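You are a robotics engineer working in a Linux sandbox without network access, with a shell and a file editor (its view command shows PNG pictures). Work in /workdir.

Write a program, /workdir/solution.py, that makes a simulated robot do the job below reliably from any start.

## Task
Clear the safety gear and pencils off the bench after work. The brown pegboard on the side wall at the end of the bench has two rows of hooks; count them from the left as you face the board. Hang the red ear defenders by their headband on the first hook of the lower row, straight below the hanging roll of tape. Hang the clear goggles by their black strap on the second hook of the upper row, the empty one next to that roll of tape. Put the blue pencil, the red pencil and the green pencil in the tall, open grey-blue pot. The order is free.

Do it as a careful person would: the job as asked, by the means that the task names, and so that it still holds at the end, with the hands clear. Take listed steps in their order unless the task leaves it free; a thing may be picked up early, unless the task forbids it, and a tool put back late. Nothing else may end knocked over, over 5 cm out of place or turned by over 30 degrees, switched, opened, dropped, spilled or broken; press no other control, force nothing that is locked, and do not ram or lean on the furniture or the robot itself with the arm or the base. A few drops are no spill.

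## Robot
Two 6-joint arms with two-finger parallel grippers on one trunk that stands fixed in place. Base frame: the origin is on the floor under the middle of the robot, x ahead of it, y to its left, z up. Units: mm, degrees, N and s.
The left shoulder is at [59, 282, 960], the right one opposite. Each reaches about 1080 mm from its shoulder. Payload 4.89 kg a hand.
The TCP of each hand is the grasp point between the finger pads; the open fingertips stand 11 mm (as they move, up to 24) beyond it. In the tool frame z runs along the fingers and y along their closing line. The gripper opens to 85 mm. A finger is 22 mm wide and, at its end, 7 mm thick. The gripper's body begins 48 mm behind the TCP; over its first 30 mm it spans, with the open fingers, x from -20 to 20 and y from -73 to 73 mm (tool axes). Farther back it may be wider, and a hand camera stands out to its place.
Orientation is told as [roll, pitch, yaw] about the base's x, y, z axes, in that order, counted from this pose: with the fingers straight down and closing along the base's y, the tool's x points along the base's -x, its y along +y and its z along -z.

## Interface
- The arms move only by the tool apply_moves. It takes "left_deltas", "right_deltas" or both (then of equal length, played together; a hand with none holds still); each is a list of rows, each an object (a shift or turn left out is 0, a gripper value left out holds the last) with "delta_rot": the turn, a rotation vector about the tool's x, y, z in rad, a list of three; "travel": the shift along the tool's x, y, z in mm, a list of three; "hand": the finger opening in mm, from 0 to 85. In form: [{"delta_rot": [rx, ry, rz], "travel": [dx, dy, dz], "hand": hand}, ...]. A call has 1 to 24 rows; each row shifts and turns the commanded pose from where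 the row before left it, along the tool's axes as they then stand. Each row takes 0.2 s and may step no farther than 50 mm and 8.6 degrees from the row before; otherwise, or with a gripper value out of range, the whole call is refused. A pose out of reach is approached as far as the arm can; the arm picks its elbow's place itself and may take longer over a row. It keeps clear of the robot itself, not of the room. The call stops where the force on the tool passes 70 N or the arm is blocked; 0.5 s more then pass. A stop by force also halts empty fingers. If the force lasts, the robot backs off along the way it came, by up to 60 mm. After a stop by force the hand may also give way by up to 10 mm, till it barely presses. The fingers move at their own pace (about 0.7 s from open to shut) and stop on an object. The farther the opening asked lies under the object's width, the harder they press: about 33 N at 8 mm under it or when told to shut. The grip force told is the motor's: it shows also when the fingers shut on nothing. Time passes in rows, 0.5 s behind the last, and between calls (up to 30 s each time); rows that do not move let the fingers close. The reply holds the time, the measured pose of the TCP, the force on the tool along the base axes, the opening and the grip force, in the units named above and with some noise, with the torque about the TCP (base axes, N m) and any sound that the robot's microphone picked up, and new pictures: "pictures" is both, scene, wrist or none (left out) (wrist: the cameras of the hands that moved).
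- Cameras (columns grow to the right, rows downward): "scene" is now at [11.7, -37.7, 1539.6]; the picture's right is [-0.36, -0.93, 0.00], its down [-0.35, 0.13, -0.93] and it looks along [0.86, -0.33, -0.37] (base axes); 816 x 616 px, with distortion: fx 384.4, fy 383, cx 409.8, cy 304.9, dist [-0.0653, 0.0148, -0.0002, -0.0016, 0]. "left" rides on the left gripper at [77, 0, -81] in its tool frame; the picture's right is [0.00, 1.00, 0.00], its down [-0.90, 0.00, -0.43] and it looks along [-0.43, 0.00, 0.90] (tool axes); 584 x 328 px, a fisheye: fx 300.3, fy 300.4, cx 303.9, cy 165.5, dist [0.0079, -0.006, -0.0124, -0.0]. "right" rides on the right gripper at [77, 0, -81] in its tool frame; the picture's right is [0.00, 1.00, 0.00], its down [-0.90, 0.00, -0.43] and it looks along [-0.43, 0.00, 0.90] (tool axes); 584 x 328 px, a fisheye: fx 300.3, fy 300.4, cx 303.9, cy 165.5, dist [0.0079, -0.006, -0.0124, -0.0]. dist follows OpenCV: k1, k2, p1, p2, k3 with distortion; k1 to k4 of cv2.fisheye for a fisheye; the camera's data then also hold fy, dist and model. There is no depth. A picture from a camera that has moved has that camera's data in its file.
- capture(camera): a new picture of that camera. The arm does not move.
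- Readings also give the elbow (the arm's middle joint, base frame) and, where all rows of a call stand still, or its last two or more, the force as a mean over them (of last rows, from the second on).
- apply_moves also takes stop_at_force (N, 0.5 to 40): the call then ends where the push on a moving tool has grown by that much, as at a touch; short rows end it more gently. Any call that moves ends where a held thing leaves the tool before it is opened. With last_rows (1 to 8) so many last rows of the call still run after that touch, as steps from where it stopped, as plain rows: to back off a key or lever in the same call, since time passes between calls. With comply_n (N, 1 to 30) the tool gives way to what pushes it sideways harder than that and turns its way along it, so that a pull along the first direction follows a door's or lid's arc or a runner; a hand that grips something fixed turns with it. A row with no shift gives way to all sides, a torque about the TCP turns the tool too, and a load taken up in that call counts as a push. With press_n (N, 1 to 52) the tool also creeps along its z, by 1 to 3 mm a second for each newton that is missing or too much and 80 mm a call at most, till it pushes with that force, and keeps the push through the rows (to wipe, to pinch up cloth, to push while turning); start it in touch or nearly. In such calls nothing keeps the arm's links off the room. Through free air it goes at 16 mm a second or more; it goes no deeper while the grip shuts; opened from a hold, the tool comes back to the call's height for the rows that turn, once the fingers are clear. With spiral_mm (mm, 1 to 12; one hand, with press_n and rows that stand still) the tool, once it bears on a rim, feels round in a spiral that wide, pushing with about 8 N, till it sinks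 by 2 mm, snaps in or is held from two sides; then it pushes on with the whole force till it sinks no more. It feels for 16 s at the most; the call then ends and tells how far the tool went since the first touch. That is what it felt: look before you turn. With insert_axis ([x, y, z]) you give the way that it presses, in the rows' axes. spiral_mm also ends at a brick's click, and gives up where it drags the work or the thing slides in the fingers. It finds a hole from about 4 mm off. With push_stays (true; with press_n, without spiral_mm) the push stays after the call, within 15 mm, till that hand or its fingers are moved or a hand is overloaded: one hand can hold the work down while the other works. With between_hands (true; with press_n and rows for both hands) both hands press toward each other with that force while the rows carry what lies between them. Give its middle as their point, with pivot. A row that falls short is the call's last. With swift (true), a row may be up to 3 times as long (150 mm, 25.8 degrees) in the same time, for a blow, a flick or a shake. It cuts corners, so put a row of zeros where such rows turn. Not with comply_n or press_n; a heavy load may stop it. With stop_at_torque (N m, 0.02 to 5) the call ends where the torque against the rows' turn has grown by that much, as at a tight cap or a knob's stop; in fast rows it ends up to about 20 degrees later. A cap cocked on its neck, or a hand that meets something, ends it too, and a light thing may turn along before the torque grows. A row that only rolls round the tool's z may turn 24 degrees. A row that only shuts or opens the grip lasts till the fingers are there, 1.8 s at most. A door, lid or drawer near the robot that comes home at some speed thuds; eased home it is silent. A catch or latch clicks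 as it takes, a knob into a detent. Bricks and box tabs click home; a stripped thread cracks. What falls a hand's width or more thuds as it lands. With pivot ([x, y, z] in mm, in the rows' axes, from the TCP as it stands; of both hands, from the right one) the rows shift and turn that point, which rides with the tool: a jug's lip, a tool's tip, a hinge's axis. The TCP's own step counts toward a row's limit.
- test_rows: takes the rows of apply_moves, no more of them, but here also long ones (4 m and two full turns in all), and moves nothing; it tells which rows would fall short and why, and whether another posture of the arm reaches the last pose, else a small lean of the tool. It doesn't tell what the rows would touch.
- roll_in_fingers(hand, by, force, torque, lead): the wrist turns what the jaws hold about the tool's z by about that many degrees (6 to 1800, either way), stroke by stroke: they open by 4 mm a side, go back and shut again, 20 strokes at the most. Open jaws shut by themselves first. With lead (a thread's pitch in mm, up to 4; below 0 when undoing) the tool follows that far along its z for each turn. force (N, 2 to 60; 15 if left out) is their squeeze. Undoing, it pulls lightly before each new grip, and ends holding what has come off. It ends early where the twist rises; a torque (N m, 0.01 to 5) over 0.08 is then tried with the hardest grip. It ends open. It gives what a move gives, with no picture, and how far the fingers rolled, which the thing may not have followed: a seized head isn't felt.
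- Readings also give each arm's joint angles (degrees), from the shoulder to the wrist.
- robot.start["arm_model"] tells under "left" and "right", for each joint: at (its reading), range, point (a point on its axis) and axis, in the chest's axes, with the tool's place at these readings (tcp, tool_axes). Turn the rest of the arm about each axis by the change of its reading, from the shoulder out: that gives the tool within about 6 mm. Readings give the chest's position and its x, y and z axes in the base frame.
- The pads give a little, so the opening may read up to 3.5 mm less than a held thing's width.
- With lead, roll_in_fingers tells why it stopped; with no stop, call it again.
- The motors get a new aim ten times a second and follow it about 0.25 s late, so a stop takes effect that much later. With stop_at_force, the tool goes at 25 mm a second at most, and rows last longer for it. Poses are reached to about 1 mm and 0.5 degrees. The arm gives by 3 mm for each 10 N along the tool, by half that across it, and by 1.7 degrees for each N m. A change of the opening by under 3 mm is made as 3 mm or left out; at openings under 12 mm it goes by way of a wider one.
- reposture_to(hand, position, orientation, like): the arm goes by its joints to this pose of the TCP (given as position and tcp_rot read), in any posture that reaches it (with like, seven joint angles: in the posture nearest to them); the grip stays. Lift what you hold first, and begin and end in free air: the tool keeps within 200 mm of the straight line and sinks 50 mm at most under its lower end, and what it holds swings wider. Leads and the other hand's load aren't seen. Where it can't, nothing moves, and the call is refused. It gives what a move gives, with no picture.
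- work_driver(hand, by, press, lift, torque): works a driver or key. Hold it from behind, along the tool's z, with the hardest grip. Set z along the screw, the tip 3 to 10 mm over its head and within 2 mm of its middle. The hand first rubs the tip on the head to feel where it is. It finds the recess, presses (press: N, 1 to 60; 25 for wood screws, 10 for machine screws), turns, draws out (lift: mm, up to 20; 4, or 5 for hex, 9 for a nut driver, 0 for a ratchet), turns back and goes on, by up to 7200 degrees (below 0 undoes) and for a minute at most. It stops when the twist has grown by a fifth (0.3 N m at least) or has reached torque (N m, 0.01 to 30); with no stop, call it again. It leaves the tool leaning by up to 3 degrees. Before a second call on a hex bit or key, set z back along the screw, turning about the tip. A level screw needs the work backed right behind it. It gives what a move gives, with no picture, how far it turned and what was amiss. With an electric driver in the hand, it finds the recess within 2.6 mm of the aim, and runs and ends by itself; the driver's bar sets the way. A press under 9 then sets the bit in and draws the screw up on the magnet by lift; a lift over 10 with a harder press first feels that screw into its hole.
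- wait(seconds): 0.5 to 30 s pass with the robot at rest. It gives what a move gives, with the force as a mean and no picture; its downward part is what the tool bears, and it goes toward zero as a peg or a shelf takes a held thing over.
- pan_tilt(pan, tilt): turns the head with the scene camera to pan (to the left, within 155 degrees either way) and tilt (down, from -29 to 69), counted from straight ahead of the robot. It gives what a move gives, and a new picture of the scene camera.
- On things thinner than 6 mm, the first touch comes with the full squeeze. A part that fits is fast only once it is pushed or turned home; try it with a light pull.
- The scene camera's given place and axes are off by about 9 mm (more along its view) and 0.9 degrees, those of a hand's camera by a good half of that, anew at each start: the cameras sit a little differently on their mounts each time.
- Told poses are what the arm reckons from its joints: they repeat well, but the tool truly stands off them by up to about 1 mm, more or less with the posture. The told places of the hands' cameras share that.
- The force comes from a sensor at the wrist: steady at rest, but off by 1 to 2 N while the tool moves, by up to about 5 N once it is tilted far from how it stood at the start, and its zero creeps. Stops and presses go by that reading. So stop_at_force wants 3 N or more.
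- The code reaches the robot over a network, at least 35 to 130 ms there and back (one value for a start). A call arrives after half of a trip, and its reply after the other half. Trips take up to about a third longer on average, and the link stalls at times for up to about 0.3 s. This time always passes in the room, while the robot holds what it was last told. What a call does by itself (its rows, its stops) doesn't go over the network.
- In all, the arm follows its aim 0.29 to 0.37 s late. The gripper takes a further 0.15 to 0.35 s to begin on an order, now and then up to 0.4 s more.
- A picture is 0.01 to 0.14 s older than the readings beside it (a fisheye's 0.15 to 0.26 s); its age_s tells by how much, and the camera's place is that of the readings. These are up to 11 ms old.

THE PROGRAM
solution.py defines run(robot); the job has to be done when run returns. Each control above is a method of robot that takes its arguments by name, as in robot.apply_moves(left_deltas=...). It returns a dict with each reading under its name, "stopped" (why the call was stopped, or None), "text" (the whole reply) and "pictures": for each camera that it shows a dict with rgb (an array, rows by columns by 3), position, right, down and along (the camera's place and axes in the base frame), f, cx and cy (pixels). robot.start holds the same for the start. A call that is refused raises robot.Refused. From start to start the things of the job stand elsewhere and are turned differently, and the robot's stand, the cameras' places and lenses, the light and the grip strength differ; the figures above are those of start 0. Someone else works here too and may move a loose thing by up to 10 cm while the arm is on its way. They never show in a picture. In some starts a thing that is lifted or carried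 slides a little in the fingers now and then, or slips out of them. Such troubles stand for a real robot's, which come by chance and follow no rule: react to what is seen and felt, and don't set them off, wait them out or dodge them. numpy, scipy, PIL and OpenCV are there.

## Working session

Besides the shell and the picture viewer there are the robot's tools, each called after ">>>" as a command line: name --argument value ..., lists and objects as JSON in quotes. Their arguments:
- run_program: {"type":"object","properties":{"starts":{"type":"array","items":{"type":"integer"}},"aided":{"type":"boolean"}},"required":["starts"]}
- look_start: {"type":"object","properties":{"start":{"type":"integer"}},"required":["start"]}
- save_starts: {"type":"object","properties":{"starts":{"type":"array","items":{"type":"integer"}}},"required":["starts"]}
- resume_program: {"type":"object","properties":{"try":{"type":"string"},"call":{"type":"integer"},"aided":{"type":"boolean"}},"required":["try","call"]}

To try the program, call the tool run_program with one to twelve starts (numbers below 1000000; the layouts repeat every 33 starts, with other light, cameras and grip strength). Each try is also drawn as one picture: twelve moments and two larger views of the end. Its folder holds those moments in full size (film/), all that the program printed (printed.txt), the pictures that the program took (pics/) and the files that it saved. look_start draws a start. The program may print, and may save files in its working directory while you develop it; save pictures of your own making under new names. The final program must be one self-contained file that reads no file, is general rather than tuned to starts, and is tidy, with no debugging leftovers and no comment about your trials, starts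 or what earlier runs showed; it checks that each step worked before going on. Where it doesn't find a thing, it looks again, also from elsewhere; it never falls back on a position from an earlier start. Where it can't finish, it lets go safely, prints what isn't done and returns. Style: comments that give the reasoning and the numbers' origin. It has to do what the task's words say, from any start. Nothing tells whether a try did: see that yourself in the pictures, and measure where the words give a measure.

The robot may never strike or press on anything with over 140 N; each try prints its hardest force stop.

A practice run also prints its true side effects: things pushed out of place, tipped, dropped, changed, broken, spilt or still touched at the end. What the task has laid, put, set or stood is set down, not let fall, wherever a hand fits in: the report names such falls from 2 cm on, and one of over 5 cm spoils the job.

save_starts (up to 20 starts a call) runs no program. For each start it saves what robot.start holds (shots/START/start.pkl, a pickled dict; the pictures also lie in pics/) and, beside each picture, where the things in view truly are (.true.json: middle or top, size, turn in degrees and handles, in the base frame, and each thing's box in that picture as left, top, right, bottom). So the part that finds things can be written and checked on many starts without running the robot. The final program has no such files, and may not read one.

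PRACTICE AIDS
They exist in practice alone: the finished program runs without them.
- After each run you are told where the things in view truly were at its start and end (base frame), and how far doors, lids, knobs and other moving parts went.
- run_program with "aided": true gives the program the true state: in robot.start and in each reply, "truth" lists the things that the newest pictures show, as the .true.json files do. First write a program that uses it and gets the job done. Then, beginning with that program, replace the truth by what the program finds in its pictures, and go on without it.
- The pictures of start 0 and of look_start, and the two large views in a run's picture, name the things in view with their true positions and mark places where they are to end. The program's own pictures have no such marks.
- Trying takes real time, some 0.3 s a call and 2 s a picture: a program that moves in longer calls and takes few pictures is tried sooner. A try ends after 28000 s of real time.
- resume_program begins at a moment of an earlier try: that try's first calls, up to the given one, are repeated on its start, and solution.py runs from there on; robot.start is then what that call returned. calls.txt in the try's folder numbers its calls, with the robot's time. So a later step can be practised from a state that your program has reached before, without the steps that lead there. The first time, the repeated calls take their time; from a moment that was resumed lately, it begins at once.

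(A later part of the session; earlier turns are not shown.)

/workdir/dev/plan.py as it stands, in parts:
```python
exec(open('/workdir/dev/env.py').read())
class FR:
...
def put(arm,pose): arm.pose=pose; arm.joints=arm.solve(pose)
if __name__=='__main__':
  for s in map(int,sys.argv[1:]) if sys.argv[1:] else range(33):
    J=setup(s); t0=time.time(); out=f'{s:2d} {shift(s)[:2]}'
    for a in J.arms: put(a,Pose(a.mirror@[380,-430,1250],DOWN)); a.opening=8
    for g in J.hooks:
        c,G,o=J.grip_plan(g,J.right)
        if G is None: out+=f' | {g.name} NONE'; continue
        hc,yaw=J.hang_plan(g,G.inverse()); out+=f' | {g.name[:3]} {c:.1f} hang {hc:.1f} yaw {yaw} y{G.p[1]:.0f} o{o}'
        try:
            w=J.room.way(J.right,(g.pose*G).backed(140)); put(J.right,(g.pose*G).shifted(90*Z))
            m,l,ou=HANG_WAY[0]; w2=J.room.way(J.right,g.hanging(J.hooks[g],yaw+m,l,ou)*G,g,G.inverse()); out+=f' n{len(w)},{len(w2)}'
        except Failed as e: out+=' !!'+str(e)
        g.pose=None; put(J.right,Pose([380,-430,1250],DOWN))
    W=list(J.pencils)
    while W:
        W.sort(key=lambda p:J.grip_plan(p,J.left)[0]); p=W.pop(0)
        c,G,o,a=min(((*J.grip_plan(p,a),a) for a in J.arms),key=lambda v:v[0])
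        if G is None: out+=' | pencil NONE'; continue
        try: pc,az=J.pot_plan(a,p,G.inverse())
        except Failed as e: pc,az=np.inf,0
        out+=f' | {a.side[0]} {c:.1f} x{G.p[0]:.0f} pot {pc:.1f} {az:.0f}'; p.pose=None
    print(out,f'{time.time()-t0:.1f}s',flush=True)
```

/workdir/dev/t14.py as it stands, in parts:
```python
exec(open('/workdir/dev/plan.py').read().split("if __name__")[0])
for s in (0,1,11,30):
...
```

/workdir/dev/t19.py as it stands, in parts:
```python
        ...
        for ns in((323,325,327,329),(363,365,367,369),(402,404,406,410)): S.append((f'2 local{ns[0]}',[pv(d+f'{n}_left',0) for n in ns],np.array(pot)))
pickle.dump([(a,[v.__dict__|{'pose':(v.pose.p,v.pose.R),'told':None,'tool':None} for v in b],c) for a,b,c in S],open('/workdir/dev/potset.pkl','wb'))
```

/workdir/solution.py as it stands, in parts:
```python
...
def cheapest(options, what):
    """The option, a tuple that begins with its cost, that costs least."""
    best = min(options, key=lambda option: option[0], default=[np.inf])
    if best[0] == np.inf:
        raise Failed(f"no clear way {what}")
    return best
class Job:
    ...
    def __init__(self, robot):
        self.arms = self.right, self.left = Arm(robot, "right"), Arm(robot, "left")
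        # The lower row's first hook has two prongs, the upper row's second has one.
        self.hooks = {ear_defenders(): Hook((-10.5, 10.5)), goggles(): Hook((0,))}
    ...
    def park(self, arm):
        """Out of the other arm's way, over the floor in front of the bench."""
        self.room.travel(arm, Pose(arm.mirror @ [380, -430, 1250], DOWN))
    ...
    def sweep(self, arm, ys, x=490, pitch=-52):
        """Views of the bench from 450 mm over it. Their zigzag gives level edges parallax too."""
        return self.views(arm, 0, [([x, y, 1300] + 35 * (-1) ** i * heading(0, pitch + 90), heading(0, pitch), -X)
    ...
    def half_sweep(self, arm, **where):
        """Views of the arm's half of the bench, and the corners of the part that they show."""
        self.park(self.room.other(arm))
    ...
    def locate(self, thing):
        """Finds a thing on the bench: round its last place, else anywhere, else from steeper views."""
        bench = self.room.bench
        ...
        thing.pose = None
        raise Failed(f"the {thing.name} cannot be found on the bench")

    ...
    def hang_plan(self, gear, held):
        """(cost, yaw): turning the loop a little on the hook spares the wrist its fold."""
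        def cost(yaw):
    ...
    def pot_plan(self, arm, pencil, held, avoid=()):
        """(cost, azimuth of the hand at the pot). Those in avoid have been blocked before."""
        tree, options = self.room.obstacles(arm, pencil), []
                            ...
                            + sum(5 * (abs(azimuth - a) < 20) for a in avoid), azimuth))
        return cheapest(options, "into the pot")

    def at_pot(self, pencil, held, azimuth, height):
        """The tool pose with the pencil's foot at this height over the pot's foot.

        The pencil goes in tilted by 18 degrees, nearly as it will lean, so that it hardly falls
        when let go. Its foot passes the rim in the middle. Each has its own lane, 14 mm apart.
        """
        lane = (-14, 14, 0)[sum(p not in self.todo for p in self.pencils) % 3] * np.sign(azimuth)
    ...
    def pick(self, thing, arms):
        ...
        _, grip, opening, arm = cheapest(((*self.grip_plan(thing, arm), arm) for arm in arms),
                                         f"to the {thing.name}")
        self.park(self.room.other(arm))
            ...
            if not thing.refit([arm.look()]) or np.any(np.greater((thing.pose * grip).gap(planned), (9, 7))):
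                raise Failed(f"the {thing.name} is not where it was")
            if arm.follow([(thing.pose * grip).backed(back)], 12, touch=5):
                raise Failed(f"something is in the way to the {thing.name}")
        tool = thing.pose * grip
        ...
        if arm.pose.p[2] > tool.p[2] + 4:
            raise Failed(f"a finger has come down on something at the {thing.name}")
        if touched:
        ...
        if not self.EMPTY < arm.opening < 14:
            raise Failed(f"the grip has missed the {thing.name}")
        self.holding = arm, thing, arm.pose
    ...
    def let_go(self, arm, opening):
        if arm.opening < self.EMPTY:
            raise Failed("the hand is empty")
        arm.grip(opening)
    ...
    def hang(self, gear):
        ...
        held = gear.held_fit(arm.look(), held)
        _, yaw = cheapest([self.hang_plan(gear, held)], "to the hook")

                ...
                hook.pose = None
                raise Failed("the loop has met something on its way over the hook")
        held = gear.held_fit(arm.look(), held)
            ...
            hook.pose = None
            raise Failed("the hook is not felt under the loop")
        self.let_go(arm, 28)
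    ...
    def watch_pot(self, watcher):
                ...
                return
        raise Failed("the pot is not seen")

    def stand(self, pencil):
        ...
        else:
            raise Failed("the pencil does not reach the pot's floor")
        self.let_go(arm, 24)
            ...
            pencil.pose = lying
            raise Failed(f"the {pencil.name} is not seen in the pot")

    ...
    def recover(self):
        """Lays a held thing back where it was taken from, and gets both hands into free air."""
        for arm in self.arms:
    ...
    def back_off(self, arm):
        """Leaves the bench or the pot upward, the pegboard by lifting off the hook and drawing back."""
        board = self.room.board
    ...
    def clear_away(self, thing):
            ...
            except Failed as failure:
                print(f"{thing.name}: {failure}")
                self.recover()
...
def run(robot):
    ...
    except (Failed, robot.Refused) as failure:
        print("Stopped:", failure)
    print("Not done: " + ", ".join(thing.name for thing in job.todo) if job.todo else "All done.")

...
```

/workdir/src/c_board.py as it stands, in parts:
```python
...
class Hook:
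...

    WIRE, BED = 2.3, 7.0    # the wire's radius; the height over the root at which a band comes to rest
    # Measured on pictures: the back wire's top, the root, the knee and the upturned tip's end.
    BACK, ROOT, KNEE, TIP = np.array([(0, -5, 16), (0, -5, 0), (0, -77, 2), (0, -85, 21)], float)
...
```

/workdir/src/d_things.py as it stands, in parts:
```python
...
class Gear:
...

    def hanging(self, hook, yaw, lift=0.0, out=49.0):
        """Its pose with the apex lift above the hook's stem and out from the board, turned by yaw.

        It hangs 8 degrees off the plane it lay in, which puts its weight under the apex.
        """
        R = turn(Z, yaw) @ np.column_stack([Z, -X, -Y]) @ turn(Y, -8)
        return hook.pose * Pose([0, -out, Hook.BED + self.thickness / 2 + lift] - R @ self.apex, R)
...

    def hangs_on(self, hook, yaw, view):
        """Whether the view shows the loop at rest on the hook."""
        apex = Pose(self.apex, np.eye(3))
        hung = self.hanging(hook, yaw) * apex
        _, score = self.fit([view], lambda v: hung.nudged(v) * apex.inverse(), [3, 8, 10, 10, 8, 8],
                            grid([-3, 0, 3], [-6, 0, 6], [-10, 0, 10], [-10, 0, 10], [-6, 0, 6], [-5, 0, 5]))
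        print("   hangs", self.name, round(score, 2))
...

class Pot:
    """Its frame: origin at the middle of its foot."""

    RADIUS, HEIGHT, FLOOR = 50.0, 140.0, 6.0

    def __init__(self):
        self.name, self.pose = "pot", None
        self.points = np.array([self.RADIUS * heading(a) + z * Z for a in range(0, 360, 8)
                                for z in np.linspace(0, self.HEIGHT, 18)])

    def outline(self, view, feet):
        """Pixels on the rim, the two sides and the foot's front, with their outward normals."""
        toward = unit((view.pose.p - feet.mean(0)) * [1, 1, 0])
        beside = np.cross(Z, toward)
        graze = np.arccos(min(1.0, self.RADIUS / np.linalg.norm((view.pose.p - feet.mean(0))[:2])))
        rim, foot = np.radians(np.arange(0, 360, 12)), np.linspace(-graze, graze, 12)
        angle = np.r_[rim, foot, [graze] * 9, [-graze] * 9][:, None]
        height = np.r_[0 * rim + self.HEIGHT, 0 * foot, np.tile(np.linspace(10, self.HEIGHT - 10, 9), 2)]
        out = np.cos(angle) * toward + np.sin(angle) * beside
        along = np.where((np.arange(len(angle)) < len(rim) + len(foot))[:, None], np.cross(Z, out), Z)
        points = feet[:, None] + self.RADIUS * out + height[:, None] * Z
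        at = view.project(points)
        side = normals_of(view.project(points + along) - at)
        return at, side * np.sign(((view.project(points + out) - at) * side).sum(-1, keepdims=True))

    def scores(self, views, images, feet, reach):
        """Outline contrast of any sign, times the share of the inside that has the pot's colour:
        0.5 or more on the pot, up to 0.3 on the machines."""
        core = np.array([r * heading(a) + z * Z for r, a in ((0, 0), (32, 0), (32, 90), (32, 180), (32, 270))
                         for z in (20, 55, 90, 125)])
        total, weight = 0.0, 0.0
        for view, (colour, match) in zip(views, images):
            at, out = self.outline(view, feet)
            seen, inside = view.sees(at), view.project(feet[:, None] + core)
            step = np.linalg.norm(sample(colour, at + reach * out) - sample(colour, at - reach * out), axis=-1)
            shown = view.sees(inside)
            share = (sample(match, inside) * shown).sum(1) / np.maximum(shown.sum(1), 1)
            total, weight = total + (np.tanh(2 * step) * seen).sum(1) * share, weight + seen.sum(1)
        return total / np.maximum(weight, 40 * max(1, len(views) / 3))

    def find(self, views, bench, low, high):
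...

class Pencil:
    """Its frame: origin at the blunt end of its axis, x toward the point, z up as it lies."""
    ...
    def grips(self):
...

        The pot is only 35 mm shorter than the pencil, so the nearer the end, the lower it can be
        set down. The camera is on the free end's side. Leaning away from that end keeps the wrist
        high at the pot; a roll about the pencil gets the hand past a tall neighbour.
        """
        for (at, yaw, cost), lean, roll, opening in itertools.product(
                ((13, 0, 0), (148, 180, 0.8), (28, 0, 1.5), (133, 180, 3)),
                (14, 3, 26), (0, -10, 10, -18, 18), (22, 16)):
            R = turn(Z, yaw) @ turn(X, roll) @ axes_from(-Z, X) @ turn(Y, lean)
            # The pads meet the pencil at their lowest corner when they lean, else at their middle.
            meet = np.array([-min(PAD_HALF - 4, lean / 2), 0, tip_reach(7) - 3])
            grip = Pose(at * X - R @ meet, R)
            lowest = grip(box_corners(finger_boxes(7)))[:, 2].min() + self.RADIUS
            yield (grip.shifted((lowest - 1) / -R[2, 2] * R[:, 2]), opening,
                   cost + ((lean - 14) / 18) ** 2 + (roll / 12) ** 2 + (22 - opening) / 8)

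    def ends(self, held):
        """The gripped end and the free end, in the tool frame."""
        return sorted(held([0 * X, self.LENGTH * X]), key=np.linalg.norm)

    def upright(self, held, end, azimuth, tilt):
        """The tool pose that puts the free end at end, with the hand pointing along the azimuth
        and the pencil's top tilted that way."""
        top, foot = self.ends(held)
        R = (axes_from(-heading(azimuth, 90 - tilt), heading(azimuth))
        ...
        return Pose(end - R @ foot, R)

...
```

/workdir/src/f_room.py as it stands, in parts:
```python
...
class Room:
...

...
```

```bash
cd /workdir && python - <<'EOF'
p='src/d_things.py'; s=open(p).read()
a=s.index('class Pot:'); b=s.index('class Pencil:')
s=s[:a]+'''class Pot:
    """Its frame: origin at the middle of its foot."""

    RADIUS, HEIGHT, FLOOR = 50.0, 140.0, 6.0

    def __init__(self):
        self.name, self.pose = "pot", None
        self.points = np.array([self.RADIUS * heading(a) + z * Z for a in range(0, 360, 8)
                                for z in np.linspace(0, self.HEIGHT, 18)])
        self.taken = cKDTree(np.empty((0, 3)))    # points on other things, where it cannot stand

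    def outline(self, view, feet):
        """Pixels on the rim (36 first), the foot's front and the two sides, with outward normals."""
        toward = (view.pose.p - feet.mean(0)) * [1, 1, 0]
        graze = np.arccos(min(1.0, self.RADIUS / np.linalg.norm(toward)))
        angle = np.r_[np.radians(np.arange(0, 360, 10)), np.linspace(-graze, graze, 12), np.repeat([graze, -graze], 9)]
        height = np.r_[[self.HEIGHT] * 36, [0] * 12, np.tile(np.linspace(10, self.HEIGHT - 10, 9), 2)]
        out = np.outer(np.cos(angle), unit(toward)) + np.outer(np.sin(angle), np.cross(Z, unit(toward)))
        along = np.vstack([np.cross(Z, out[:48]), [Z] * 18])
        points = feet[:, None] + self.RADIUS * out + np.outer(height, Z)
        points[:, :36] -= 1.5 * out[:36]    # the middle of the 3 mm wall
        at = view.project(points)
        side = normals_of(view.project(points + along) - at)
        return at, side * np.sign(((view.project(points + out) - at) * side).sum(-1, keepdims=True))

    def scores(self, views, colours, feet, reach):
        """For each place: a pale rim all round a darker mouth, an outline, and a bluish body."""
        core = np.array([32 * heading(a) + z * Z for a in range(0, 360, 72) for z in (20, 55, 90, 125)])
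        rim = edge = seen = blue = shown = 0.0
        for view, colour in zip(views, colours):
            (at, out), inside = self.outline(view, feet), view.project(feet[:, None] + core)
            on, inner, outer = (sample(colour, at + k * reach * out) for k in (0, -1.6, 1.3))
            visible, body = view.sees(at), sample(colour, inside)
            rim = rim + np.tanh(5 * (on - inner)[..., 1]) * visible
            edge = edge + np.tanh(2 * np.linalg.norm(outer - inner, axis=-1)) * visible
            blue = blue + np.clip((body[..., 2] - body[..., 0] + 0.05) / 0.12, 0, 1) * view.sees(inside)
            seen, shown = seen + visible, shown + view.sees(inside)
        least = max(1, len(views) / 3)    # what is hardly in view must not score high
        arcs = rim[:, :36].reshape(-1, 6, 6).sum(2) / np.maximum(seen[:, :36].reshape(-1, 6, 6).sum(2), 4 * least)
        edge = edge.sum(1) / np.maximum(seen.sum(1), 44 * least)
        bluish = np.minimum(blue.sum(1) / np.maximum(shown.sum(1), 1) / 0.6, 1)
        return (np.sort(arcs, 1)[:, :5].mean(1) + edge) / 2 * bluish

    def find(self, views, bench, low, high):
        rough, sharp = ([blur(np.log(v.rgb + 10), sigma) for v in views] for sigma in (1.6, 0.9))
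        feet = grid(np.arange(low[0], high[0], 4), np.arange(low[1], high[1], 4), [bench])
        feet = feet[self.taken.query(feet + 50 * Z, distance_upper_bound=30)[0] > 30]
        # The outline depends a little on where the pot stands, so it is scored patch by patch.
        patch = (feet[:, 0] // 80) * 1000 + feet[:, 1] // 80
        score = np.empty(len(feet))
        for key in np.unique(patch):
            score[patch == key] = self.scores(views, rough, feet[patch == key], 2.5)
        best, top = maximise(lambda v: self.scores(views, sharp, np.r_[v, bench][None], 1.6)[0],
                             feet[score.argmax(), :2], np.array([2, 2]))
        print("   find pot", round(score.max(), 2), round(top, 2), best.round(1))
        if top > 0.42:
            self.pose = standing_at([*best, bench, 0])
        return top > 0.42

    def refit(self, views):
        foot = self.pose.p
        return self.find(views, foot[2], foot - 120, foot + 120)


'''+s[b:]
a=s.index('        The pot is only 35 mm shorter'); b=s.index('    def ends(self, held):')
s=s[:a]+'''        The pot is only 35 mm shorter than the pencil, so the nearer the end, the lower it can be
        set down. The camera is on the free end's side. The pads must reach under the pencil's
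        axis, 3.6 mm over the bench: so the hand leans only along the pencil, and not far.
        """
        for (at, yaw, cost), lean, opening in itertools.product(
                ((13, 0, 0), (148, 180, 0.8), (28, 0, 1.5)), (6, 0, 14, -8), (22, 16)):
            R = turn(Z, yaw) @ axes_from(-Z, X) @ turn(Y, lean)
            # The pads meet the pencil at their lowest corner when they lean, else at their middle.
            grip = Pose(at * X - R @ [-lean / 3, 0, tip_reach(7) - 3], R)
            yield self.on_bench(grip, 7), opening, cost + ((lean - 6) / 12) ** 2 + (22 - opening) / 8

    def on_bench(self, tool, opening):
        """The tool pose (own frame) raised or lowered till the fingers just touch the bench."""
        return tool.shifted(-(tool(box_corners(finger_boxes(opening)))[:, 2].min() + self.RADIUS) * Z)

    def rakes(self):
        """Ways to draw it sideways with the shut fingertips, as (tool pose, direction, cost).

        The fingertips come down behind it, or with less room on its top, and the hand leans the
        way it will go. Pushed at its middle the pencil keeps its direction.
        """
        for way, yaw, lean, behind, at in itertools.product((Y, -Y), (0, 180), (15, 28, 40), (7, 3, -1), (85, 55, 115)):
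            z = turn(np.cross(Z, way), lean) @ -Z
            edge = tip_reach(0) * z + 7 * turn(np.cross(Z, way), lean) @ way
            yield (self.on_bench(Pose(at * X - behind * way - edge, axes_from(z, heading(yaw))), 0), way,
                   (lean / 40) ** 2 + (7 - behind) / 4 + abs(at - 85) / 40)

'''+s[b:]
s=s.replace('''    def hanging(self, hook, yaw, lift=0.0, out=49.0):''','''    def hanging(self, hook, yaw=0.0, lift=0.0, out=Hook.SEAT):''')
s=s.replace('''        It hangs 8 degrees off the plane it lay in, which puts its weight under the apex.
''','''        Its weight comes under the apex at 8 to 14 degrees off the plane it lay in. At 5 degrees
        it has more room to the board, and settles by only a little.
''').replace("@ turn(Y, -8)","@ turn(Y, -5)")
open(p,'w').write(s)
p='src/c_board.py'; s=open(p).read()
s=s.replace('''    WIRE, BED = 2.3, 7.0    # the wire's radius; the height over the root at which a band comes to rest
''','''    WIRE = 2.3               # its radius
    SEAT, BED = 51.0, 7.0    # where a band is to rest: out from the board, and over the root
''')
open(p,'w').write(s)
p='src/f_room.py'; s=open(p).read()
s=s.replace('''        self.bench, self.board, self.fixed = 0.0, None, np.empty((0, 3))
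''','''        self.bench, self.front = 0.0, 0.0    # the height of the bench's top, the x of its front edge
        self.board, self.fixed = None, np.empty((0, 3))
''')
open(p,'w').write(s)
EOF
cat > src/g_job.py <<'EOF'


# ---------------------------------------------------------------- the job

def tightness(gap):
    """The cost of passing this close; the hand's and the map's errors add up to about 4 mm."""
    return np.inf if gap < 4 else (max(0.0, 15 - gap) / 7) ** 2


def cheapest(options, what):
    """The option, a tuple that begins with its cost, that costs least."""
    best = min(options, key=lambda option: option[0], default=[np.inf])
    if best[0] == np.inf:
        raise Failed(f"no clear way {what}")
    return best


class Job:
    TRIES = 5
    EMPTY = 2.5    # shut on nothing the fingers read 0; on the thinnest thing, the strap, over 5
    # The loop's way onto its hook, as (added yaw, lift, out): before the board, before the tip,
    # over the seat, and as far down as the hook is felt for. A lift of 34 clears the tip by 18.
    HANG_WAY = (15, 34, 200), (4, 34, 125), (0, 34, Hook.SEAT), (0, -14, Hook.SEAT)

    def __init__(self, robot):
        self.arms = self.right, self.left = Arm(robot, "right"), Arm(robot, "left")
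        # The lower row's first hook has two prongs, the upper row's second has one.
        self.hooks = {ear_defenders(): Hook((-10.5, 10.5)), goggles(): Hook((0,))}
        self.pot, self.pencils = Pot(), [Pencil(colour) for colour in ("blue", "red", "green")]
        self.room = Room(self.arms, [*self.hooks, self.pot, *self.pencils])
        self.todo = [*self.hooks, *self.pencils]
        self.holding = None    # arm, thing and the tool's pose at the grip, while a thing is held

    # ---- looking

    def park(self, arm):
        """Out of the other arm's way, over the floor in front of the bench."""
        place = Pose(arm.mirror @ [380, -430, 1250], DOWN)
        if arm.pose.gap(place)[0] > 10:
            self.room.travel(arm, place)

    def looks(self, arm, opening, cameras):
        """Yields views from those of the cameras (eye, along, top) that the arm can get to."""
        if abs(arm.opening - opening) > 3:
            arm.grip(opening)
        for camera in cameras:
            try:
                way = self.room.way(arm, aim_camera(*camera))
            except Failed:
                continue
            arm.follow(way, 45)
            yield arm.look()

    def views(self, arm, opening, cameras):
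        views = list(self.looks(arm, opening, cameras))
        if len(views) < 2:
            raise Failed(f"the {arm.side} arm finds too few places to look from")
        return views

    def sweep(self, arm, ys, x=490, pitch=-52):
        """Views of the bench from 450 mm over it. Their zigzag gives level edges parallax too."""
        self.park(self.room.other(arm))
        return self.views(arm, 0, [([x, y, 1300] + 35 * (-1) ** i * heading(0, pitch + 90), heading(0, pitch), -X)
                                   for i, y in enumerate(ys)])

    def half_sweep(self, arm, **where):
        """Views of the arm's half of the bench, and the corners of the part that they show."""
        ys = np.arange(-500, -40, 90) if arm is self.right else np.arange(460, -90, -90)
        return self.sweep(arm, ys, **where), (520, ys.min() - 175), (980, ys.max() + 130)

    def survey(self):
        room = self.room
        for arm in self.arms:
            arm.mount = calibrate(self.views(arm, 85, [(arm.mirror @ eye, heading(0, -85), -X)
                                                       for eye in ([600, -240, 1250], [560, -420, 1250])]))
        halves = {arm: self.half_sweep(arm) for arm in (self.left, self.right)}
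        points = np.vstack([stereo_points(views) for views, _, _ in halves.values()])
        room.bench = bench_height(points)
        room.front = np.percentile(points[np.abs(points[:, 2] - room.bench) < 4, 0], 5)
        print("   bench", round(room.bench, 1), round(room.front))
        for thing in room.things:
            # The gear is likelier at the pegboard's end of the bench, the rest in its middle.
            for arm in self.arms[::1 if thing in self.hooks else -1]:
                views, low, high = halves[arm]
                if thing.find(views, room.bench, low, high):
                    break
        room.fixed = standing_obstacles(points, room.bench,
                                        [t.pose(t.points) for t in room.things if t.pose is not None])
        if self.pot.pose is not None:
            self.pot.taken = cKDTree(room.fixed)

    def locate(self, thing):
        """Finds a thing on the bench: round its last place, else anywhere, else from steeper views."""
        bench = self.room.bench
        if thing.pose is not None:
            middle = thing.pose(thing.points.mean(0))
            views = self.sweep(self.right if middle[1] < -60 else self.left, middle[1] + np.array([-120, -40, 40, 120]))
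            if thing.find(views, bench, middle[:2] - 230, middle[:2] + 230):
                return
        for where, arm in itertools.product(({}, dict(x=620, pitch=-72)), self.arms):
            views, low, high = self.half_sweep(arm, **where)
            if thing.find(views, bench, low, high):
                return
        thing.pose = None
        raise Failed(f"the {thing.name} cannot be found on the bench")

    def board_cameras(self, middle):
        """Places 250 mm round a point before the board, far enough apart to give its depth. For
        the squarer ones the hand is rolled, or the wrist would fold too far."""
        into = self.room.board.R[:, 1]
        square = np.degrees(np.arctan2(into[1], into[0]))
        return [(middle - 250 * heading(square + a, e), heading(square + a, e + 6), top)
                for a, e, top in ((21, 10, -Z), (36, 24, -Z), (10, 40, X - Z), (1, 24, X - Z), (11, -4, X - Z))]

    def find_hooks(self):
        """Finds the hooks still wanted from the roll of tape, then measures them from close by."""
        self.park(self.left)
        far = self.views(self.right, 85, [(np.array(eye), heading(-55, 10), -Z)
                                          for eye in ((380, -390, 1480), (450, -400, 1560), (520, -420, 1490))])
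        board = self.room.board = find_board(far)
        tape = find_tape(far, board)
        # Straight below the tape, and the next to its right; the tape's middle is 40 mm under its row.
        windows = ((-15, 0, -280), (15, 0, -90)), ((90, 0, 15), (270, 0, 60))
        for (gear, hook), (low, high) in zip(self.hooks.items(), windows):
            if hook.pose is None:
                hook.find(far, board, tape + low, tape + high, 3)
                near = self.views(self.right, 85, self.board_cameras(hook.pose(-40 * Y)))
                rough = board.inverse()(hook.pose.p)
                score = hook.find(near, board, rough - [14, 10, 14], rough + [14, 10, 14], 2)
                print("   hook", gear.name, round(score, 2), hook.pose.p.round(1), len(near), board(rough).round(1))
                if score < 0.25:
                    hook.pose = None

    def hangs(self, gear):
        """Whether the gear is seen hanging on its hook, from one of up to three places."""
        hook = self.hooks[gear]
        views = self.looks(self.right, 85, self.board_cameras(hook.pose([0, -100, -40])))
        return any(gear.hangs_on(hook, view) for view in itertools.islice(views, 3))

    def watch_pot(self, watcher):
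        """Finds the pot with the free hand's camera, which stays square to the plane in which a
        pencil goes in."""
        for _ in range(2):
            foot = self.pot.pose.p
            eyes = [foot + distance * watcher.mirror @ heading(-azimuth) + 330 * Z
                    for azimuth in (130, 145, 115, 160) for distance in (340, 400)]
            views = self.looks(watcher, 85, [(eye, foot + 200 * Z - eye, -Z) for eye in eyes])
            if any(self.pot.refit([view]) for view in itertools.islice(views, 3)):
                if np.linalg.norm(self.pot.pose.p - foot) < 30:
                    return
        raise Failed("the pot is not seen")

    def in_pot(self, arm, pencils):
        """Those of the pencils that a look into the pot shows there."""
        self.park(self.room.other(arm))
        foot = self.pot.pose.p
        views = self.views(arm, 85, [(foot + [-150, y, 340], [150, -y, -290], -X) for y in (-50, 50)])
        if not self.pot.refit(views):
            raise Failed("the pot is not seen")
        return [p for p in pencils if any(p.stands_in(self.pot, view) for view in views)]

    # ---- planning

    def way_in(self, thing, tool, back):
        """The tool that far back on its way to a thing: along the fingers, or to a pencil plumb."""
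        return tool.backed(back) if thing in self.hooks else tool.shifted(back * Z)

    def reach_cost(self, tree, arm, thing, grip, opening):
        """How near to the joints' limits and to the neighbours the way to this grip is."""
        poses = [self.way_in(thing, thing.pose * grip, back) for back in (0, 25, 70, 140)]
        cost = arm.strain(poses) + abs(poses[0].p - arm.base)[1] / 400
        if cost == np.inf:
            return cost
        return cost + tightness(min(hand_gap(thing.body, grip, opening),
                                    *(self.room.gap(tree, arm, pose, opening) for pose in poses)))

    def hang_plan(self, gear, held):
        """(cost, yaw): turning the loop a little on the hook spares the wrist its fold."""
        def cost(yaw):
            hook = self.hooks[gear]
            poses = [gear.hanging(hook, yaw + more, lift, out) * held.inverse() for more, lift, out in self.HANG_WAY]
            hung = gear.hanging(hook, yaw)
            gap = min(hand_gap(hook.points(), hung * held.inverse(), 28) - Hook.WIRE,
                      -(hook.pose.inverse() * hung)(gear.points)[:, 1].max())
            return self.right.strain(poses + [poses[-1].backed(55)]) + tightness(gap) + (yaw / 15) ** 2

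        return min((cost(yaw), yaw) for yaw in range(0, 26, 4))

    def grip_plan(self, thing):
        """(cost, arm, grip in the thing's frame, opening) of the best grip; cost inf if none."""
        best = np.inf, None, None, None
        for arm in [self.right] if thing in self.hooks else self.arms:
            tree = self.room.obstacles(arm, thing, alone=True)
            for grip, opening, cost in sorted(thing.grips(), key=lambda option: option[2]):
                if cost < best[0]:
                    cost += self.reach_cost(tree, arm, thing, grip, opening)
                if cost < best[0] and thing in self.hooks:
                    cost += self.hang_plan(thing, grip.inverse())[0]
                if cost < best[0]:
                    best = cost, arm, grip, opening
        return best

    def rake_plan(self, pencil, length):
        """(cost, arm, tool pose in the pencil's frame, shift): draws it into the most open place."""
        options = []
        for arm in self.arms:
            tree = self.room.obstacles(arm, pencil, alone=True)
            for rake, way, cost in pencil.rakes():
                shift = length * pencil.pose.R @ way
                drawn = pencil.pose(pencil.points) + shift
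                if drawn[:, 0].min() > self.room.front + 20:
                    cost += tightness(self.room.gap(tree, arm, (pencil.pose * rake).shifted(shift), 0))
                    cost += (max(0, 70 - tree.query(drawn)[0].mean()) / 15) ** 2
                    options.append((cost + self.reach_cost(tree, arm, pencil, rake, 0), arm, rake, shift))
        return cheapest(options, f"to the {pencil.name}")

    def pot_plan(self, arm, pencil, held, avoid=()):
        """(cost, azimuth of the hand at the pot). Those in avoid have been blocked before."""
        tree, options = self.room.obstacles(arm, pencil), []
        for off in range(-75, 76, 15):
            azimuth = (50 + off) * arm.mirror[1, 1]
            poses = [self.at_pot(pencil, held, azimuth, height) for height in (180, 90, Pot.FLOOR)]
            # The fingers are meant to pass the rim closely; only the rest of the room counts here.
            gap = min(self.room.gap(tree, arm, pose.shifted(25 * Z), 20) for pose in poses)
            options.append((arm.strain(poses) + tightness(gap) + (off / 60) ** 2
                            + sum(5 * (abs(azimuth - a) < 20) for a in avoid), azimuth))
        return cheapest(options, "into the pot")

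    def at_pot(self, pencil, held, azimuth, height):
        """The tool pose with the pencil's foot at this height over the pot's foot.

        The pencil goes in tilted by 18 degrees, nearly as it will lean, so that it hardly falls
        when let go. Its foot passes the rim in the middle. Each has its own lane, 12 mm apart.
        """
        lane = (12, -12, 0)[sum(p not in self.todo for p in self.pencils) % 3]
        foot = (self.pot.pose.p + height * Z + lane * heading(azimuth + 90)
                - np.interp(height, [Pot.FLOOR, 180], [22, 0]) * heading(azimuth))
        return pencil.upright(held, foot, azimuth, 18)

    # ---- handling

    def reach(self, arm, thing, grip, opening):
        """Brings the fingers to the grip, looking at the thing twice on the way. At a pencil they
        go on till they feel the bench. Returns how much higher than meant they ended."""
        self.park(self.room.other(arm))
        arm.grip(opening)
        planned = thing.pose * grip
        self.room.travel(arm, self.way_in(thing, planned, 140))
        for back in (55, 8):
            if not thing.refit([arm.look()]) or np.any(np.greater((thing.pose * grip).gap(planned), (10, 7))):
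                raise Failed(f"the {thing.name} is not where it was")
            if arm.follow([self.way_in(thing, thing.pose * grip, back)], 8, touch=4):
                raise Failed(f"something is in the way to the {thing.name}")
        tool = thing.pose * grip
        if arm.follow([self.way_in(thing, tool, 0 if thing in self.hooks else -7)], 1.5, touch=3):
            arm.follow([arm.pose.shifted(0.6 * Z)])
        print("   reach", thing.name, arm.side, (arm.pose.p - tool.p).round(1), grip.p.round(), opening)
        return arm.pose.p[2] - tool.p[2]

    def pick(self, thing):
        """Grips the thing and lifts it; returns the arm and the thing's pose in the tool frame."""
        _, arm, grip, opening = cheapest([self.grip_plan(thing)], f"to the {thing.name}")
        if self.reach(arm, thing, grip, opening) > 4.5:
            raise Failed(f"a finger has come down on something at the {thing.name}")
        arm.grip(0)
        print("   width", arm.opening)
        if not self.EMPTY < arm.opening < 14:
            raise Failed(f"the grip has missed the {thing.name}")
        self.holding = arm, thing, arm.pose
        held = arm.pose.inverse() * thing.pose
        arm.follow([arm.pose.shifted(20 * Z), arm.pose.shifted(90 * Z)], 10)
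        return arm, held

    def draw_out(self, pencil):
        """Draws a pencil away from a neighbour that leaves the hand no room; the gripper's body
        needs 66 mm to each side."""
        _, arm, rake, shift = self.rake_plan(pencil, 60)
        self.reach(arm, pencil, rake, 0)
        arm.follow([arm.pose.shifted(shift)], 4, touch=10)
        arm.follow([arm.pose.shifted(120 * Z)], 20)
        self.locate(pencil)

    def let_go(self, arm, opening):
        if arm.opening < self.EMPTY:
            raise Failed("the hand is empty")
        arm.grip(opening)
        self.holding = None

    def hang(self, gear):
        hook = self.hooks[gear]
        if hook.pose is None:
            self.find_hooks()
        if hook.pose is None:
            raise Failed("its hook is not seen")
        arm, held = self.pick(gear)
        held = gear.held_fit(arm.look(), held)
        _, yaw = cheapest([self.hang_plan(gear, held)], "to the hook")

        def tool(more, lift, out):
            return gear.hanging(hook, yaw + more, lift, out) * held.inverse()

        self.room.travel(arm, tool(*self.HANG_WAY[0]), gear, held)
        # The loop may slide between the pads at any time, so it is looked at before each stage.
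        for stage in self.HANG_WAY[1:3]:
            held = gear.held_fit(arm.look(), held)
            if arm.follow([tool(*stage)], 8, touch=6):
                # Within 10 mm of its place the loop is over the stem, and has only met the board.
                if arm.pose.gap(tool(*self.HANG_WAY[2]))[0] > 10:
                    hook.pose = None
                    raise Failed("the loop has met something on its way over the hook")
                arm.follow([arm.pose.backed(3)])
        held = gear.held_fit(arm.look(), held)
        drop = arm.pose.p[2] - tool(0, 0, Hook.SEAT).p[2]
        seat = arm.pose.shifted(-drop * Z)
        borne = arm.follow([seat.shifted(10 * Z)], 5, touch=4) or arm.follow([seat.shifted(-14 * Z)], 1.5, touch=4)
        print("   borne", borne, round(arm.pose.p[2] - seat.p[2], 1), yaw, (seat.p - tool(0, 0, Hook.SEAT).p).round(1))
        if not borne or arm.pose.p[2] > seat.p[2] + 10:
            hook.pose = None
            raise Failed("the hook is not felt under the loop")
        self.let_go(arm, 28)
        arm.follow([arm.pose.backed(55)], 6, touch=8)
        arm.follow([tool(15, 0, 200)], 20)
        if not self.hangs(gear):
            raise Failed("not seen on the hook")
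        gear.pose = gear.hanging(hook, yaw)

    def stand(self, pencil):
        for _ in range(3):
            if self.grip_plan(pencil)[0] < np.inf:
                break
            self.draw_out(pencil)
        arm, held = self.pick(pencil)
        watcher, blocked = self.room.other(arm), []
        for _ in range(4):
            self.watch_pot(watcher)
            _, azimuth = self.pot_plan(arm, pencil, held, blocked)
            self.room.travel(arm, self.at_pot(pencil, held, azimuth, 185), pencil, held)
            view, planned = watcher.look(), self.pot.pose
            if not self.pot.refit([view]) or self.pot.pose.gap(planned)[0] > 12:
                continue
            held = pencil.held_fit(view, arm.pose, held)
            arm.follow([self.at_pot(pencil, held, azimuth, 180)], 15)
            felt = (arm.follow([self.at_pot(pencil, held, azimuth, 30)], 8, touch=4)
                    or arm.follow([self.at_pot(pencil, held, azimuth, -10)], 2, touch=3))
            foot = arm.pose(pencil.ends(held)[1]) - self.pot.pose.p
            print("   felt", felt, foot.round(1), azimuth)
            if felt and foot[2] < Pot.FLOOR + 15:
                break
            blocked.append(azimuth)
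            arm.follow([self.at_pot(pencil, held, azimuth, 185)], 15)
        else:
            raise Failed("the pencil does not reach the pot's floor")
        self.let_go(arm, 20)
        arm.follow([arm.pose.shifted(50 * Z - 40 * heading(azimuth))], 12, touch=6)
        if not self.in_pot(arm, [pencil]):
            raise Failed("not seen in the pot")
        pencil.pose = None

    def recover(self):
        """Lays a held thing back where it was taken from, and gets both hands into free air."""
        for arm in self.arms:
            arm.play([{}] * 3)    # fingers that have lost their load need a moment to shut
            self.back_off(arm)
        if self.holding:
            arm, thing, tool = self.holding
            if arm.opening > self.EMPTY:
                self.park(self.room.other(arm))
                self.room.travel(arm, tool.shifted(90 * Z), thing, tool.inverse() * thing.pose)
                arm.follow([tool.shifted(-8 * Z)], 4, touch=4)
                arm.grip(26)
                self.holding = None
                self.back_off(arm)
        self.holding = None

    def back_off(self, arm):
        """Leaves the bench or the pot upward, the pegboard by lifting off the hook and drawing back."""
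        board = self.room.board
        if board is not None and board.inverse()(arm.pose.p)[1] > -150:
            arm.follow([arm.pose.shifted(25 * Z)], 8, touch=8)
            arm.follow([Pose(arm.pose.p - 130 * board.R[:, 1], turn(Z, 15) @ arm.pose.R)], 10, touch=8)
        elif arm.pose.p[2] < self.room.bench + 100:
            if not self.holding and arm.opening < 16:
                arm.grip(20)
            arm.follow([arm.pose.backed(40), arm.pose.backed(40).shifted(90 * Z)], 15)

    def clear_away(self, thing):
        for attempt in range(self.TRIES):
            try:
                if attempt or thing.pose is None:
                    self.locate(thing)
                if thing in self.hooks:
                    self.hang(thing)
                else:
                    if self.pot.pose is None:
                        self.locate(self.pot)
                    self.stand(thing)
                self.todo.remove(thing)
                return
            except Failed as failure:
                print(f"{thing.name}: {failure}")
                self.recover()

    def work(self):
        self.survey()
        for gear in self.hooks:
            self.clear_away(gear)
        waiting = list(self.pencils)
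        while waiting:
            # The one with the most room first: taking it makes room for its neighbours.
            waiting.sort(key=lambda p: np.inf if p.pose is None else self.grip_plan(p)[0])
            self.clear_away(waiting.pop(0))
        for arm in self.arms:
            self.park(arm)


def run(robot):
    job = Job(robot)
    try:
        job.work()
    except (Failed, robot.Refused) as failure:
        print("Stopped:", failure)
    print("Not done: " + ", ".join(thing.name for thing in job.todo) if job.todo else "All done.")
EOF
python - <<'EOF'
p='/workdir/src/f_room.py'; s=open(p).read()
a=s.index('    def obstacles('); b=s.index('    def gap(')
s=s[:a]+'''    def obstacles(self, arm, but=None, alone=False):
        """A tree of the points on all that stands about, but for one thing; and on the other arm,
        unless that will have made way."""
        parts = [self.fixed] + [t.pose(t.points) for t in self.things if t is not but and t.pose is not None]
        if not alone:
            other = self.other(arm)
            parts += [ball(*b) for b in zip(*other.balls(other.joints))]
            parts += [other.pose(ball(-back * Z, [100, 75, 50])) for back in (20, 90, 160)]
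        return cKDTree(np.vstack(parts))

'''+s[b:]
open(p,'w').write(s)
p='/workdir/src/d_things.py'; s=open(p).read()
s=s.replace('''    def hangs_on(self, hook, yaw, view):''','''    def hangs_on(self, hook, view):''').replace("hung = self.hanging(hook, yaw) * apex","hung = self.hanging(hook, 6) * apex")
s=s.replace("[3, 8, 10, 10, 8, 8],","[3, 8, 10, 14, 8, 8],").replace("[-10, 0, 10], [-10, 0, 10], [-6, 0, 6]","[-10, 0, 10], [-14, 0, 14], [-6, 0, 6]")
open(p,'w').write(s)
p='/workdir/dev/plan.py'; s=open(p).read()
s=s[:s.index('if __name__')]+'''if __name__=='__main__':
  for s in map(int,sys.argv[1:]) if sys.argv[1:] else range(33):
    J=setup(s); t0=time.time(); out=f'{s:2d}'; J.room.front=shift(s)[0]+50
    for a in J.arms: put(a,Pose(a.mirror@[380,-430,1250],DOWN)); a.opening=8
    for g in J.hooks:
        c,a,G,o=J.grip_plan(g)
        if G is None: out+=f' | {g.name} NONE'; continue
        hc,yaw=J.hang_plan(g,G.inverse()); out+=f' | {g.name[:3]} {c:.1f} yaw {yaw} y{G.p[1]:.0f}'
        try:
            w=J.room.way(J.right,(g.pose*G).backed(140)); put(J.right,(g.pose*G).shifted(90*Z))
            m,l,ou=J.HANG_WAY[0]; w2=J.room.way(J.right,g.hanging(J.hooks[g],yaw+m,l,ou)*G,g,G.inverse())
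        except Failed as e: out+=' !!'+str(e)
        g.pose=None; put(J.right,Pose([380,-430,1250],DOWN))
    W=list(J.pencils)
    while W:
        W.sort(key=lambda p:J.grip_plan(p)[0]); p=W.pop(0)
        c,a,G,o=J.grip_plan(p)
        if G is None:
            try: c,a,G,sh=J.rake_plan(p,60); out+=f' | RAKE {c:.1f} {G.p.round()} {sh.round()}'; p.pose=p.pose.shifted(sh); c,a,G,o=J.grip_plan(p)
            except Failed: pass
        if G is None: out+=' | pencil NONE'; continue
        try: pc,az=J.pot_plan(a,p,G.inverse())
        except Failed as e: pc,az=np.inf,0
        out+=f' | {a.side[0]} {c:.1f} x{G.p[0]:.0f} pot {pc:.1f}'; p.pose=None
    print(out,f'{time.time()-t0:.0f}s',flush=True)
'''
open(p,'w').write(s)
EOF
python dev/plan.py
cat > dev/t20.py <<'EOF'
exec(open('/workdir/dev/env.py').read())
def mk(d):
    v=View.__new__(View); v.__dict__=d; v.pose=Pose(*d['pose']); return v
import io,contextlib
for name,b,pot in pickle.load(open('/workdir/dev/potset.pkl','rb')):
    views=[mk(d) for d in b]; p=Pot(); R=230 if len(views)>1 else 130
    o=io.StringIO()
    with contextlib.redirect_stdout(o):
        ok=p.find(views,850,pot-R+1,pot+R); e=(p.pose.p[:2]-pot).round() if ok else None
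        p.taken=cKDTree(np.c_[pot+grid([-20,0,20],[-20,0,20]),[900]*9]); p.find(views,850,pot-R,pot+R)
    a,b=[l.split()[2:4] for l in o.getvalue().splitlines()]; print(name[-16:],*a,e,'false',*b,end=' ; ')
EOF
python dev/t20.py
```

```text
 0 | ear 1.3 yaw 12 y-46 | gog 1.2 yaw 4 y-64 | l 0.6 x13 pot 0.0 | l 0.7 x13 pot 0.0 | l 1.5 x148 pot 0.0 2s
 1 | ear 1.4 yaw 4 y-46 | gog 1.0 yaw 0 y-64 | l 0.5 x13 pot 0.0 | r 1.0 x13 pot 0.0 | r 1.8 x148 pot 0.0 2s
 2 | ear 2.4 yaw 12 y52 | gog 1.0 yaw 0 y-64 | l 0.6 x13 pot 0.0 | l 0.8 x13 pot 0.0 | r 2.3 x148 pot 0.0 2s
 3 | ear 1.2 yaw 12 y-46 | gog 1.0 yaw 0 y-64 | l 0.8 x13 pot 0.0 | l 0.9 x13 pot 0.0 | l 1.1 x13 pot 0.0 1s
 4 | ear 1.2 yaw 12 y-46 | gog 1.8 yaw 8 y63 | r 1.0 x13 pot 0.0 | l 1.0 x13 pot 0.0 | l 1.8 x13 pot 0.1 2s
 5 | ear 1.2 yaw 12 y-46 | gog 0.6 yaw 4 y-64 | l 0.5 x13 pot 0.0 | r 1.0 x13 pot 0.0 | l 1.3 x148 pot 0.0 1s
 6 | ear 1.3 yaw 12 y-46 | gog 0.7 yaw 4 y-64 | l 1.5 x148 pot 0.0 | l 1.5 x148 pot 0.0 | l 4.0 x149 pot 0.0 2s
 7 | ear 1.2 yaw 12 y-46 | gog 0.7 yaw 0 y-64 | l 0.6 x13 pot 0.0 | r 1.0 x13 pot 0.0 | l 1.6 x148 pot 0.0 1s
 8 | ear 1.3 yaw 12 y-46 | gog 0.6 yaw 4 y-64 | l 0.6 x13 pot 0.0 | l 0.9 x13 pot 0.0 | r 1.0 x13 pot 0.0 1s
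 9 | ear 0.7 yaw 8 y-46 | gog 0.9 yaw 0 y-55 | l 0.4 x13 pot 0.0 | l 0.7 x13 pot 0.0 | l 1.9 x148 pot 0.0 2s
10 | ear 1.3 yaw 12 y-46 | gog 1.3 yaw 4 y-73 | l 0.6 x13 pot 0.0 | l 0.8 x13 pot 0.0 | l 1.5 x148 pot 0.0 2s
11 | ear 1.3 yaw 8 y-50 | gog 0.8 yaw 4 y-64 | l 1.7 x148 pot 0.0 | l 0.8 x13 pot 0.0 | l 2.0 x148 pot 0.0 2s
12 | ear 1.8 yaw 16 y-45 | gog 1.7 yaw 8 y63 | l 0.6 x13 pot 0.0 | r 0.9 x13 pot 0.0 | l 1.6 x148 pot 0.0 2s
13 | ear 0.7 yaw 8 y-46 | gog 0.8 yaw 0 y-64 | r 0.9 x13 pot 0.0 | l 0.8 x13 pot 0.0 | l 0.7 x13 pot 0.0 1s
14 | ear 1.0 yaw 12 y-46 | gog 1.0 yaw 0 y-64 | r 1.0 x13 pot 0.0 | l 1.9 x148 pot 0.0 | RAKE 2.3 [85.  3. 20.] [-57.  18.   0.] | l 1.7 x148 pot 0.0 4s
15 | ear 1.5 yaw 12 y-45 | gog 0.8 yaw 4 y-64 | l 0.6 x13 pot 0.0 | r 0.9 x13 pot 0.0 | r 3.1 x149 pot 0.0 1s
16 | ear 1.1 yaw 12 y-46 | gog 0.6 yaw 0 y-64 | l 0.1 x13 pot 0.0 | r 1.0 x13 pot 0.0 | RAKE 0.9 [85. -8. 22.] [  0. -60.   0.] | l 1.8 x148 pot 0.0 3s
17 | ear 1.2 yaw 12 y-46 | gog 1.0 yaw 0 y-64 | l 0.6 x13 pot 0.0 | l 0.8 x13 pot 0.0 | l 1.4 x148 pot 0.0 2s
18 | ear 1.3 yaw 12 y-46 | gog 0.6 yaw 4 y-64 | l 0.4 x13 pot 0.0 | l 1.4 x148 pot 0.0 | RAKE 1.5 [55.  2. 21.] [  5. -60.   0.] | l 1.2 x148 pot 0.0 3s
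19 | ear 1.3 yaw 12 y-46 | gog 0.6 yaw 4 y-64 | l 0.5 x13 pot 0.0 | l 1.2 x13 pot 0.0 | l 1.4 x148 pot 0.0 1s
20 | ear 1.2 yaw 12 y-46 | gog 0.7 yaw 0 y-64 | r 1.0 x13 pot 0.0 | l 1.4 x148 pot 0.0 | RAKE 5.6 [115.  11.  20.] [-60.  -6.   0.] | l 1.2 x148 pot 0.0 4s
21 | ear 0.6 yaw 8 y-46 | gog 0.7 yaw 0 y-64 | l 1.3 x148 pot 0.0 | l 1.4 x148 pot 0.0 | l 1.7 x148 pot 0.0 2s
22 | ear 1.2 yaw 12 y-46 | gog 1.0 yaw 0 y-64 | l 0.4 x13 pot 0.0 | r 1.0 x13 pot 0.0 | l 1.8 x148 pot 0.0 2s
23 | ear 2.4 yaw 12 y52 | gog 0.9 yaw 0 y-64 | l 1.0 x13 pot 0.0 | l 1.6 x148 pot 0.0 | l 3.9 x12 pot 0.0 2s
24 | ear 1.2 yaw 12 y-46 | gog 0.9 yaw 0 y-64 | l 0.6 x13 pot 0.0 | r 1.8 x148 pot 0.0 | l 3.3 x28 pot 0.1 2s
25 | ear 1.3 yaw 12 y-46 | gog 0.9 yaw 4 y-64 | r 0.7 x13 pot 0.0 | l 0.7 x13 pot 0.0 | r 1.0 x13 pot 0.0 1s
26 | ear 1.2 yaw 12 y-46 | gog 1.0 yaw 0 y-64 | l 0.7 x13 pot 0.0 | l 0.8 x13 pot 0.0 | l 1.6 x148 pot 0.0 1s
27 | ear 1.2 yaw 12 y-46 | gog 1.2 yaw 4 y-55 | l 1.7 x148 pot 0.0 | r 4.0 x12 pot 0.0 | RAKE 13.9 [115.   8.  22.] [60.  1.  0.] | l 0.9 x148 pot 0.0 4s
28 | ear 1.2 yaw 12 y-46 | gog 1.0 yaw 0 y-64 | l 0.5 x13 pot 0.0 | r 1.0 x13 pot 0.0 | l 3.6 x28 pot 0.1 2s
29 | ear 1.2 yaw 12 y-46 | gog 4.7 yaw 20 y73 | l 0.6 x13 pot 0.0 | l 0.5 x13 pot 0.0 | r 2.5 x148 pot 0.0 2s
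30 | ear 0.4 yaw 8 y-46 | gog 0.6 yaw 0 y-64 | l 0.8 x13 pot 0.0 | l 1.7 x148 pot 0.0 | pencil NONE 4s
31 | ear 1.0 yaw 12 y-46 | gog 1.1 yaw 0 y-64 | l 0.7 x13 pot 0.0 | l 0.9 x13 pot 0.0 | l 1.3 x148 pot 0.0 2s
32 | ear 1.2 yaw 12 y-46 | gog 1.0 yaw 0 y-64 | l 0.4 x13 pot 0.0 | r 0.9 x13 pot 0.0 | l 1.6 x148 pot 0.0 1s
10 left 0.67 0.69 [-0.  3.] false 0.5 0.4 ; 10 left4 0.72 0.73 [-0.  2.] false 0.54 0.4 ; 10 right 0.83 0.79 [-4.  4.] false 0.59 0.48 ; 25 left 0.66 0.71 [-1. -1.] false 0.5 0.39 ; 25 left4 0.69 0.73 [-1. -1.] false 0.52 0.37 ; 25 right 0.82 0.74 [-8. -5.] false 0.55 0.45 ; 27 left 0.64 0.62 [-5. -0.] false 0.48 0.39 ; 27 left4 0.65 0.62 [-4. -0.] false 0.5 0.4 ; 27 right 0.77 0.66 [-9. -4.] false 0.53 0.43 ; 30 left 0.61 0.51 [-4.  6.] false 0.49 0.39 ; 30 left4 0.65 0.56 [-5.  6.] false 0.51 0.39 ; 30 right 0.77 0.74 [-4.  1.] false 0.54 0.43 ; 012_start1 left 0.69 0.66 [4. 2.] false 0.54 0.43 ; /175_right watch 0.84 0.81 [0. 2.] false 0.65 0.44 ; /179_right watch 0.9 0.87 [0. 2.] false 0.61 0.42 ; 1s/191_left top 0.6 0.72 [1. 1.] false 0.41 0.33 ; 1s/193_left top 0.64 0.72 [2. 0.] false 0.44 0.36 ; s/213_left watch 0.66 0.67 [ 6. -5.] false 0.53 0.48 ; s/218_left watch 0.66 0.66 [ 6. -4.] false 0.47 0.41 ; 1/229_right top 0.61 0.64 [1. 0.] false 0.44 0.33 ; 1/231_right top 0.58 0.7 [1. 1.] false 0.45 0.38 ; s/251_left watch 0.65 0.67 [ 6. -4.] false 0.54 0.45 ; s/255_left watch 0.67 0.68 [ 5. -4.] false 0.52 0.47 ; 1/266_right top 0.59 0.63 [1. 1.] false 0.42 0.33 ; 1/268_right top 0.6 0.47 [-0. -2.] false 0.43 0.37 ; 012_start2 left 0.65 0.65 [-2. -4.] false 0.51 0.4 ; /237_right watch 0.84 0.81 [-2. -2.] false 0.68 0.49 ; /241_right watch 0.87 0.84 [-1. -2.] false 0.66 0.47 ; 2s/253_left top 0.64 0.4 None false 0.43 0.36 ; 2s/255_left top 0.69 0.59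 [-1. -1.] false 0.46 0.38 ; /274_right watch 0.9 0.85 [-0. -3.] false 0.66 0.47 ; /278_right watch 0.87 0.83 [-1. -3.] false 0.6 0.43 ; 2s/290_left top 0.64 0.45 [-2. -4.] false 0.45 0.34 ; 2s/292_left top 0.71 0.6 [-1. -1.] false 0.42 0.35 ; 2 local323 0.73 0.71 [-1. -4.] false 0.55 0.45 ; 2 local363 0.73 0.7 [-1. -4.] false 0.54 0.44 ; 2 local402 0.66 0.66 [-1. -4.] false 0.48 0.4 ; 
```

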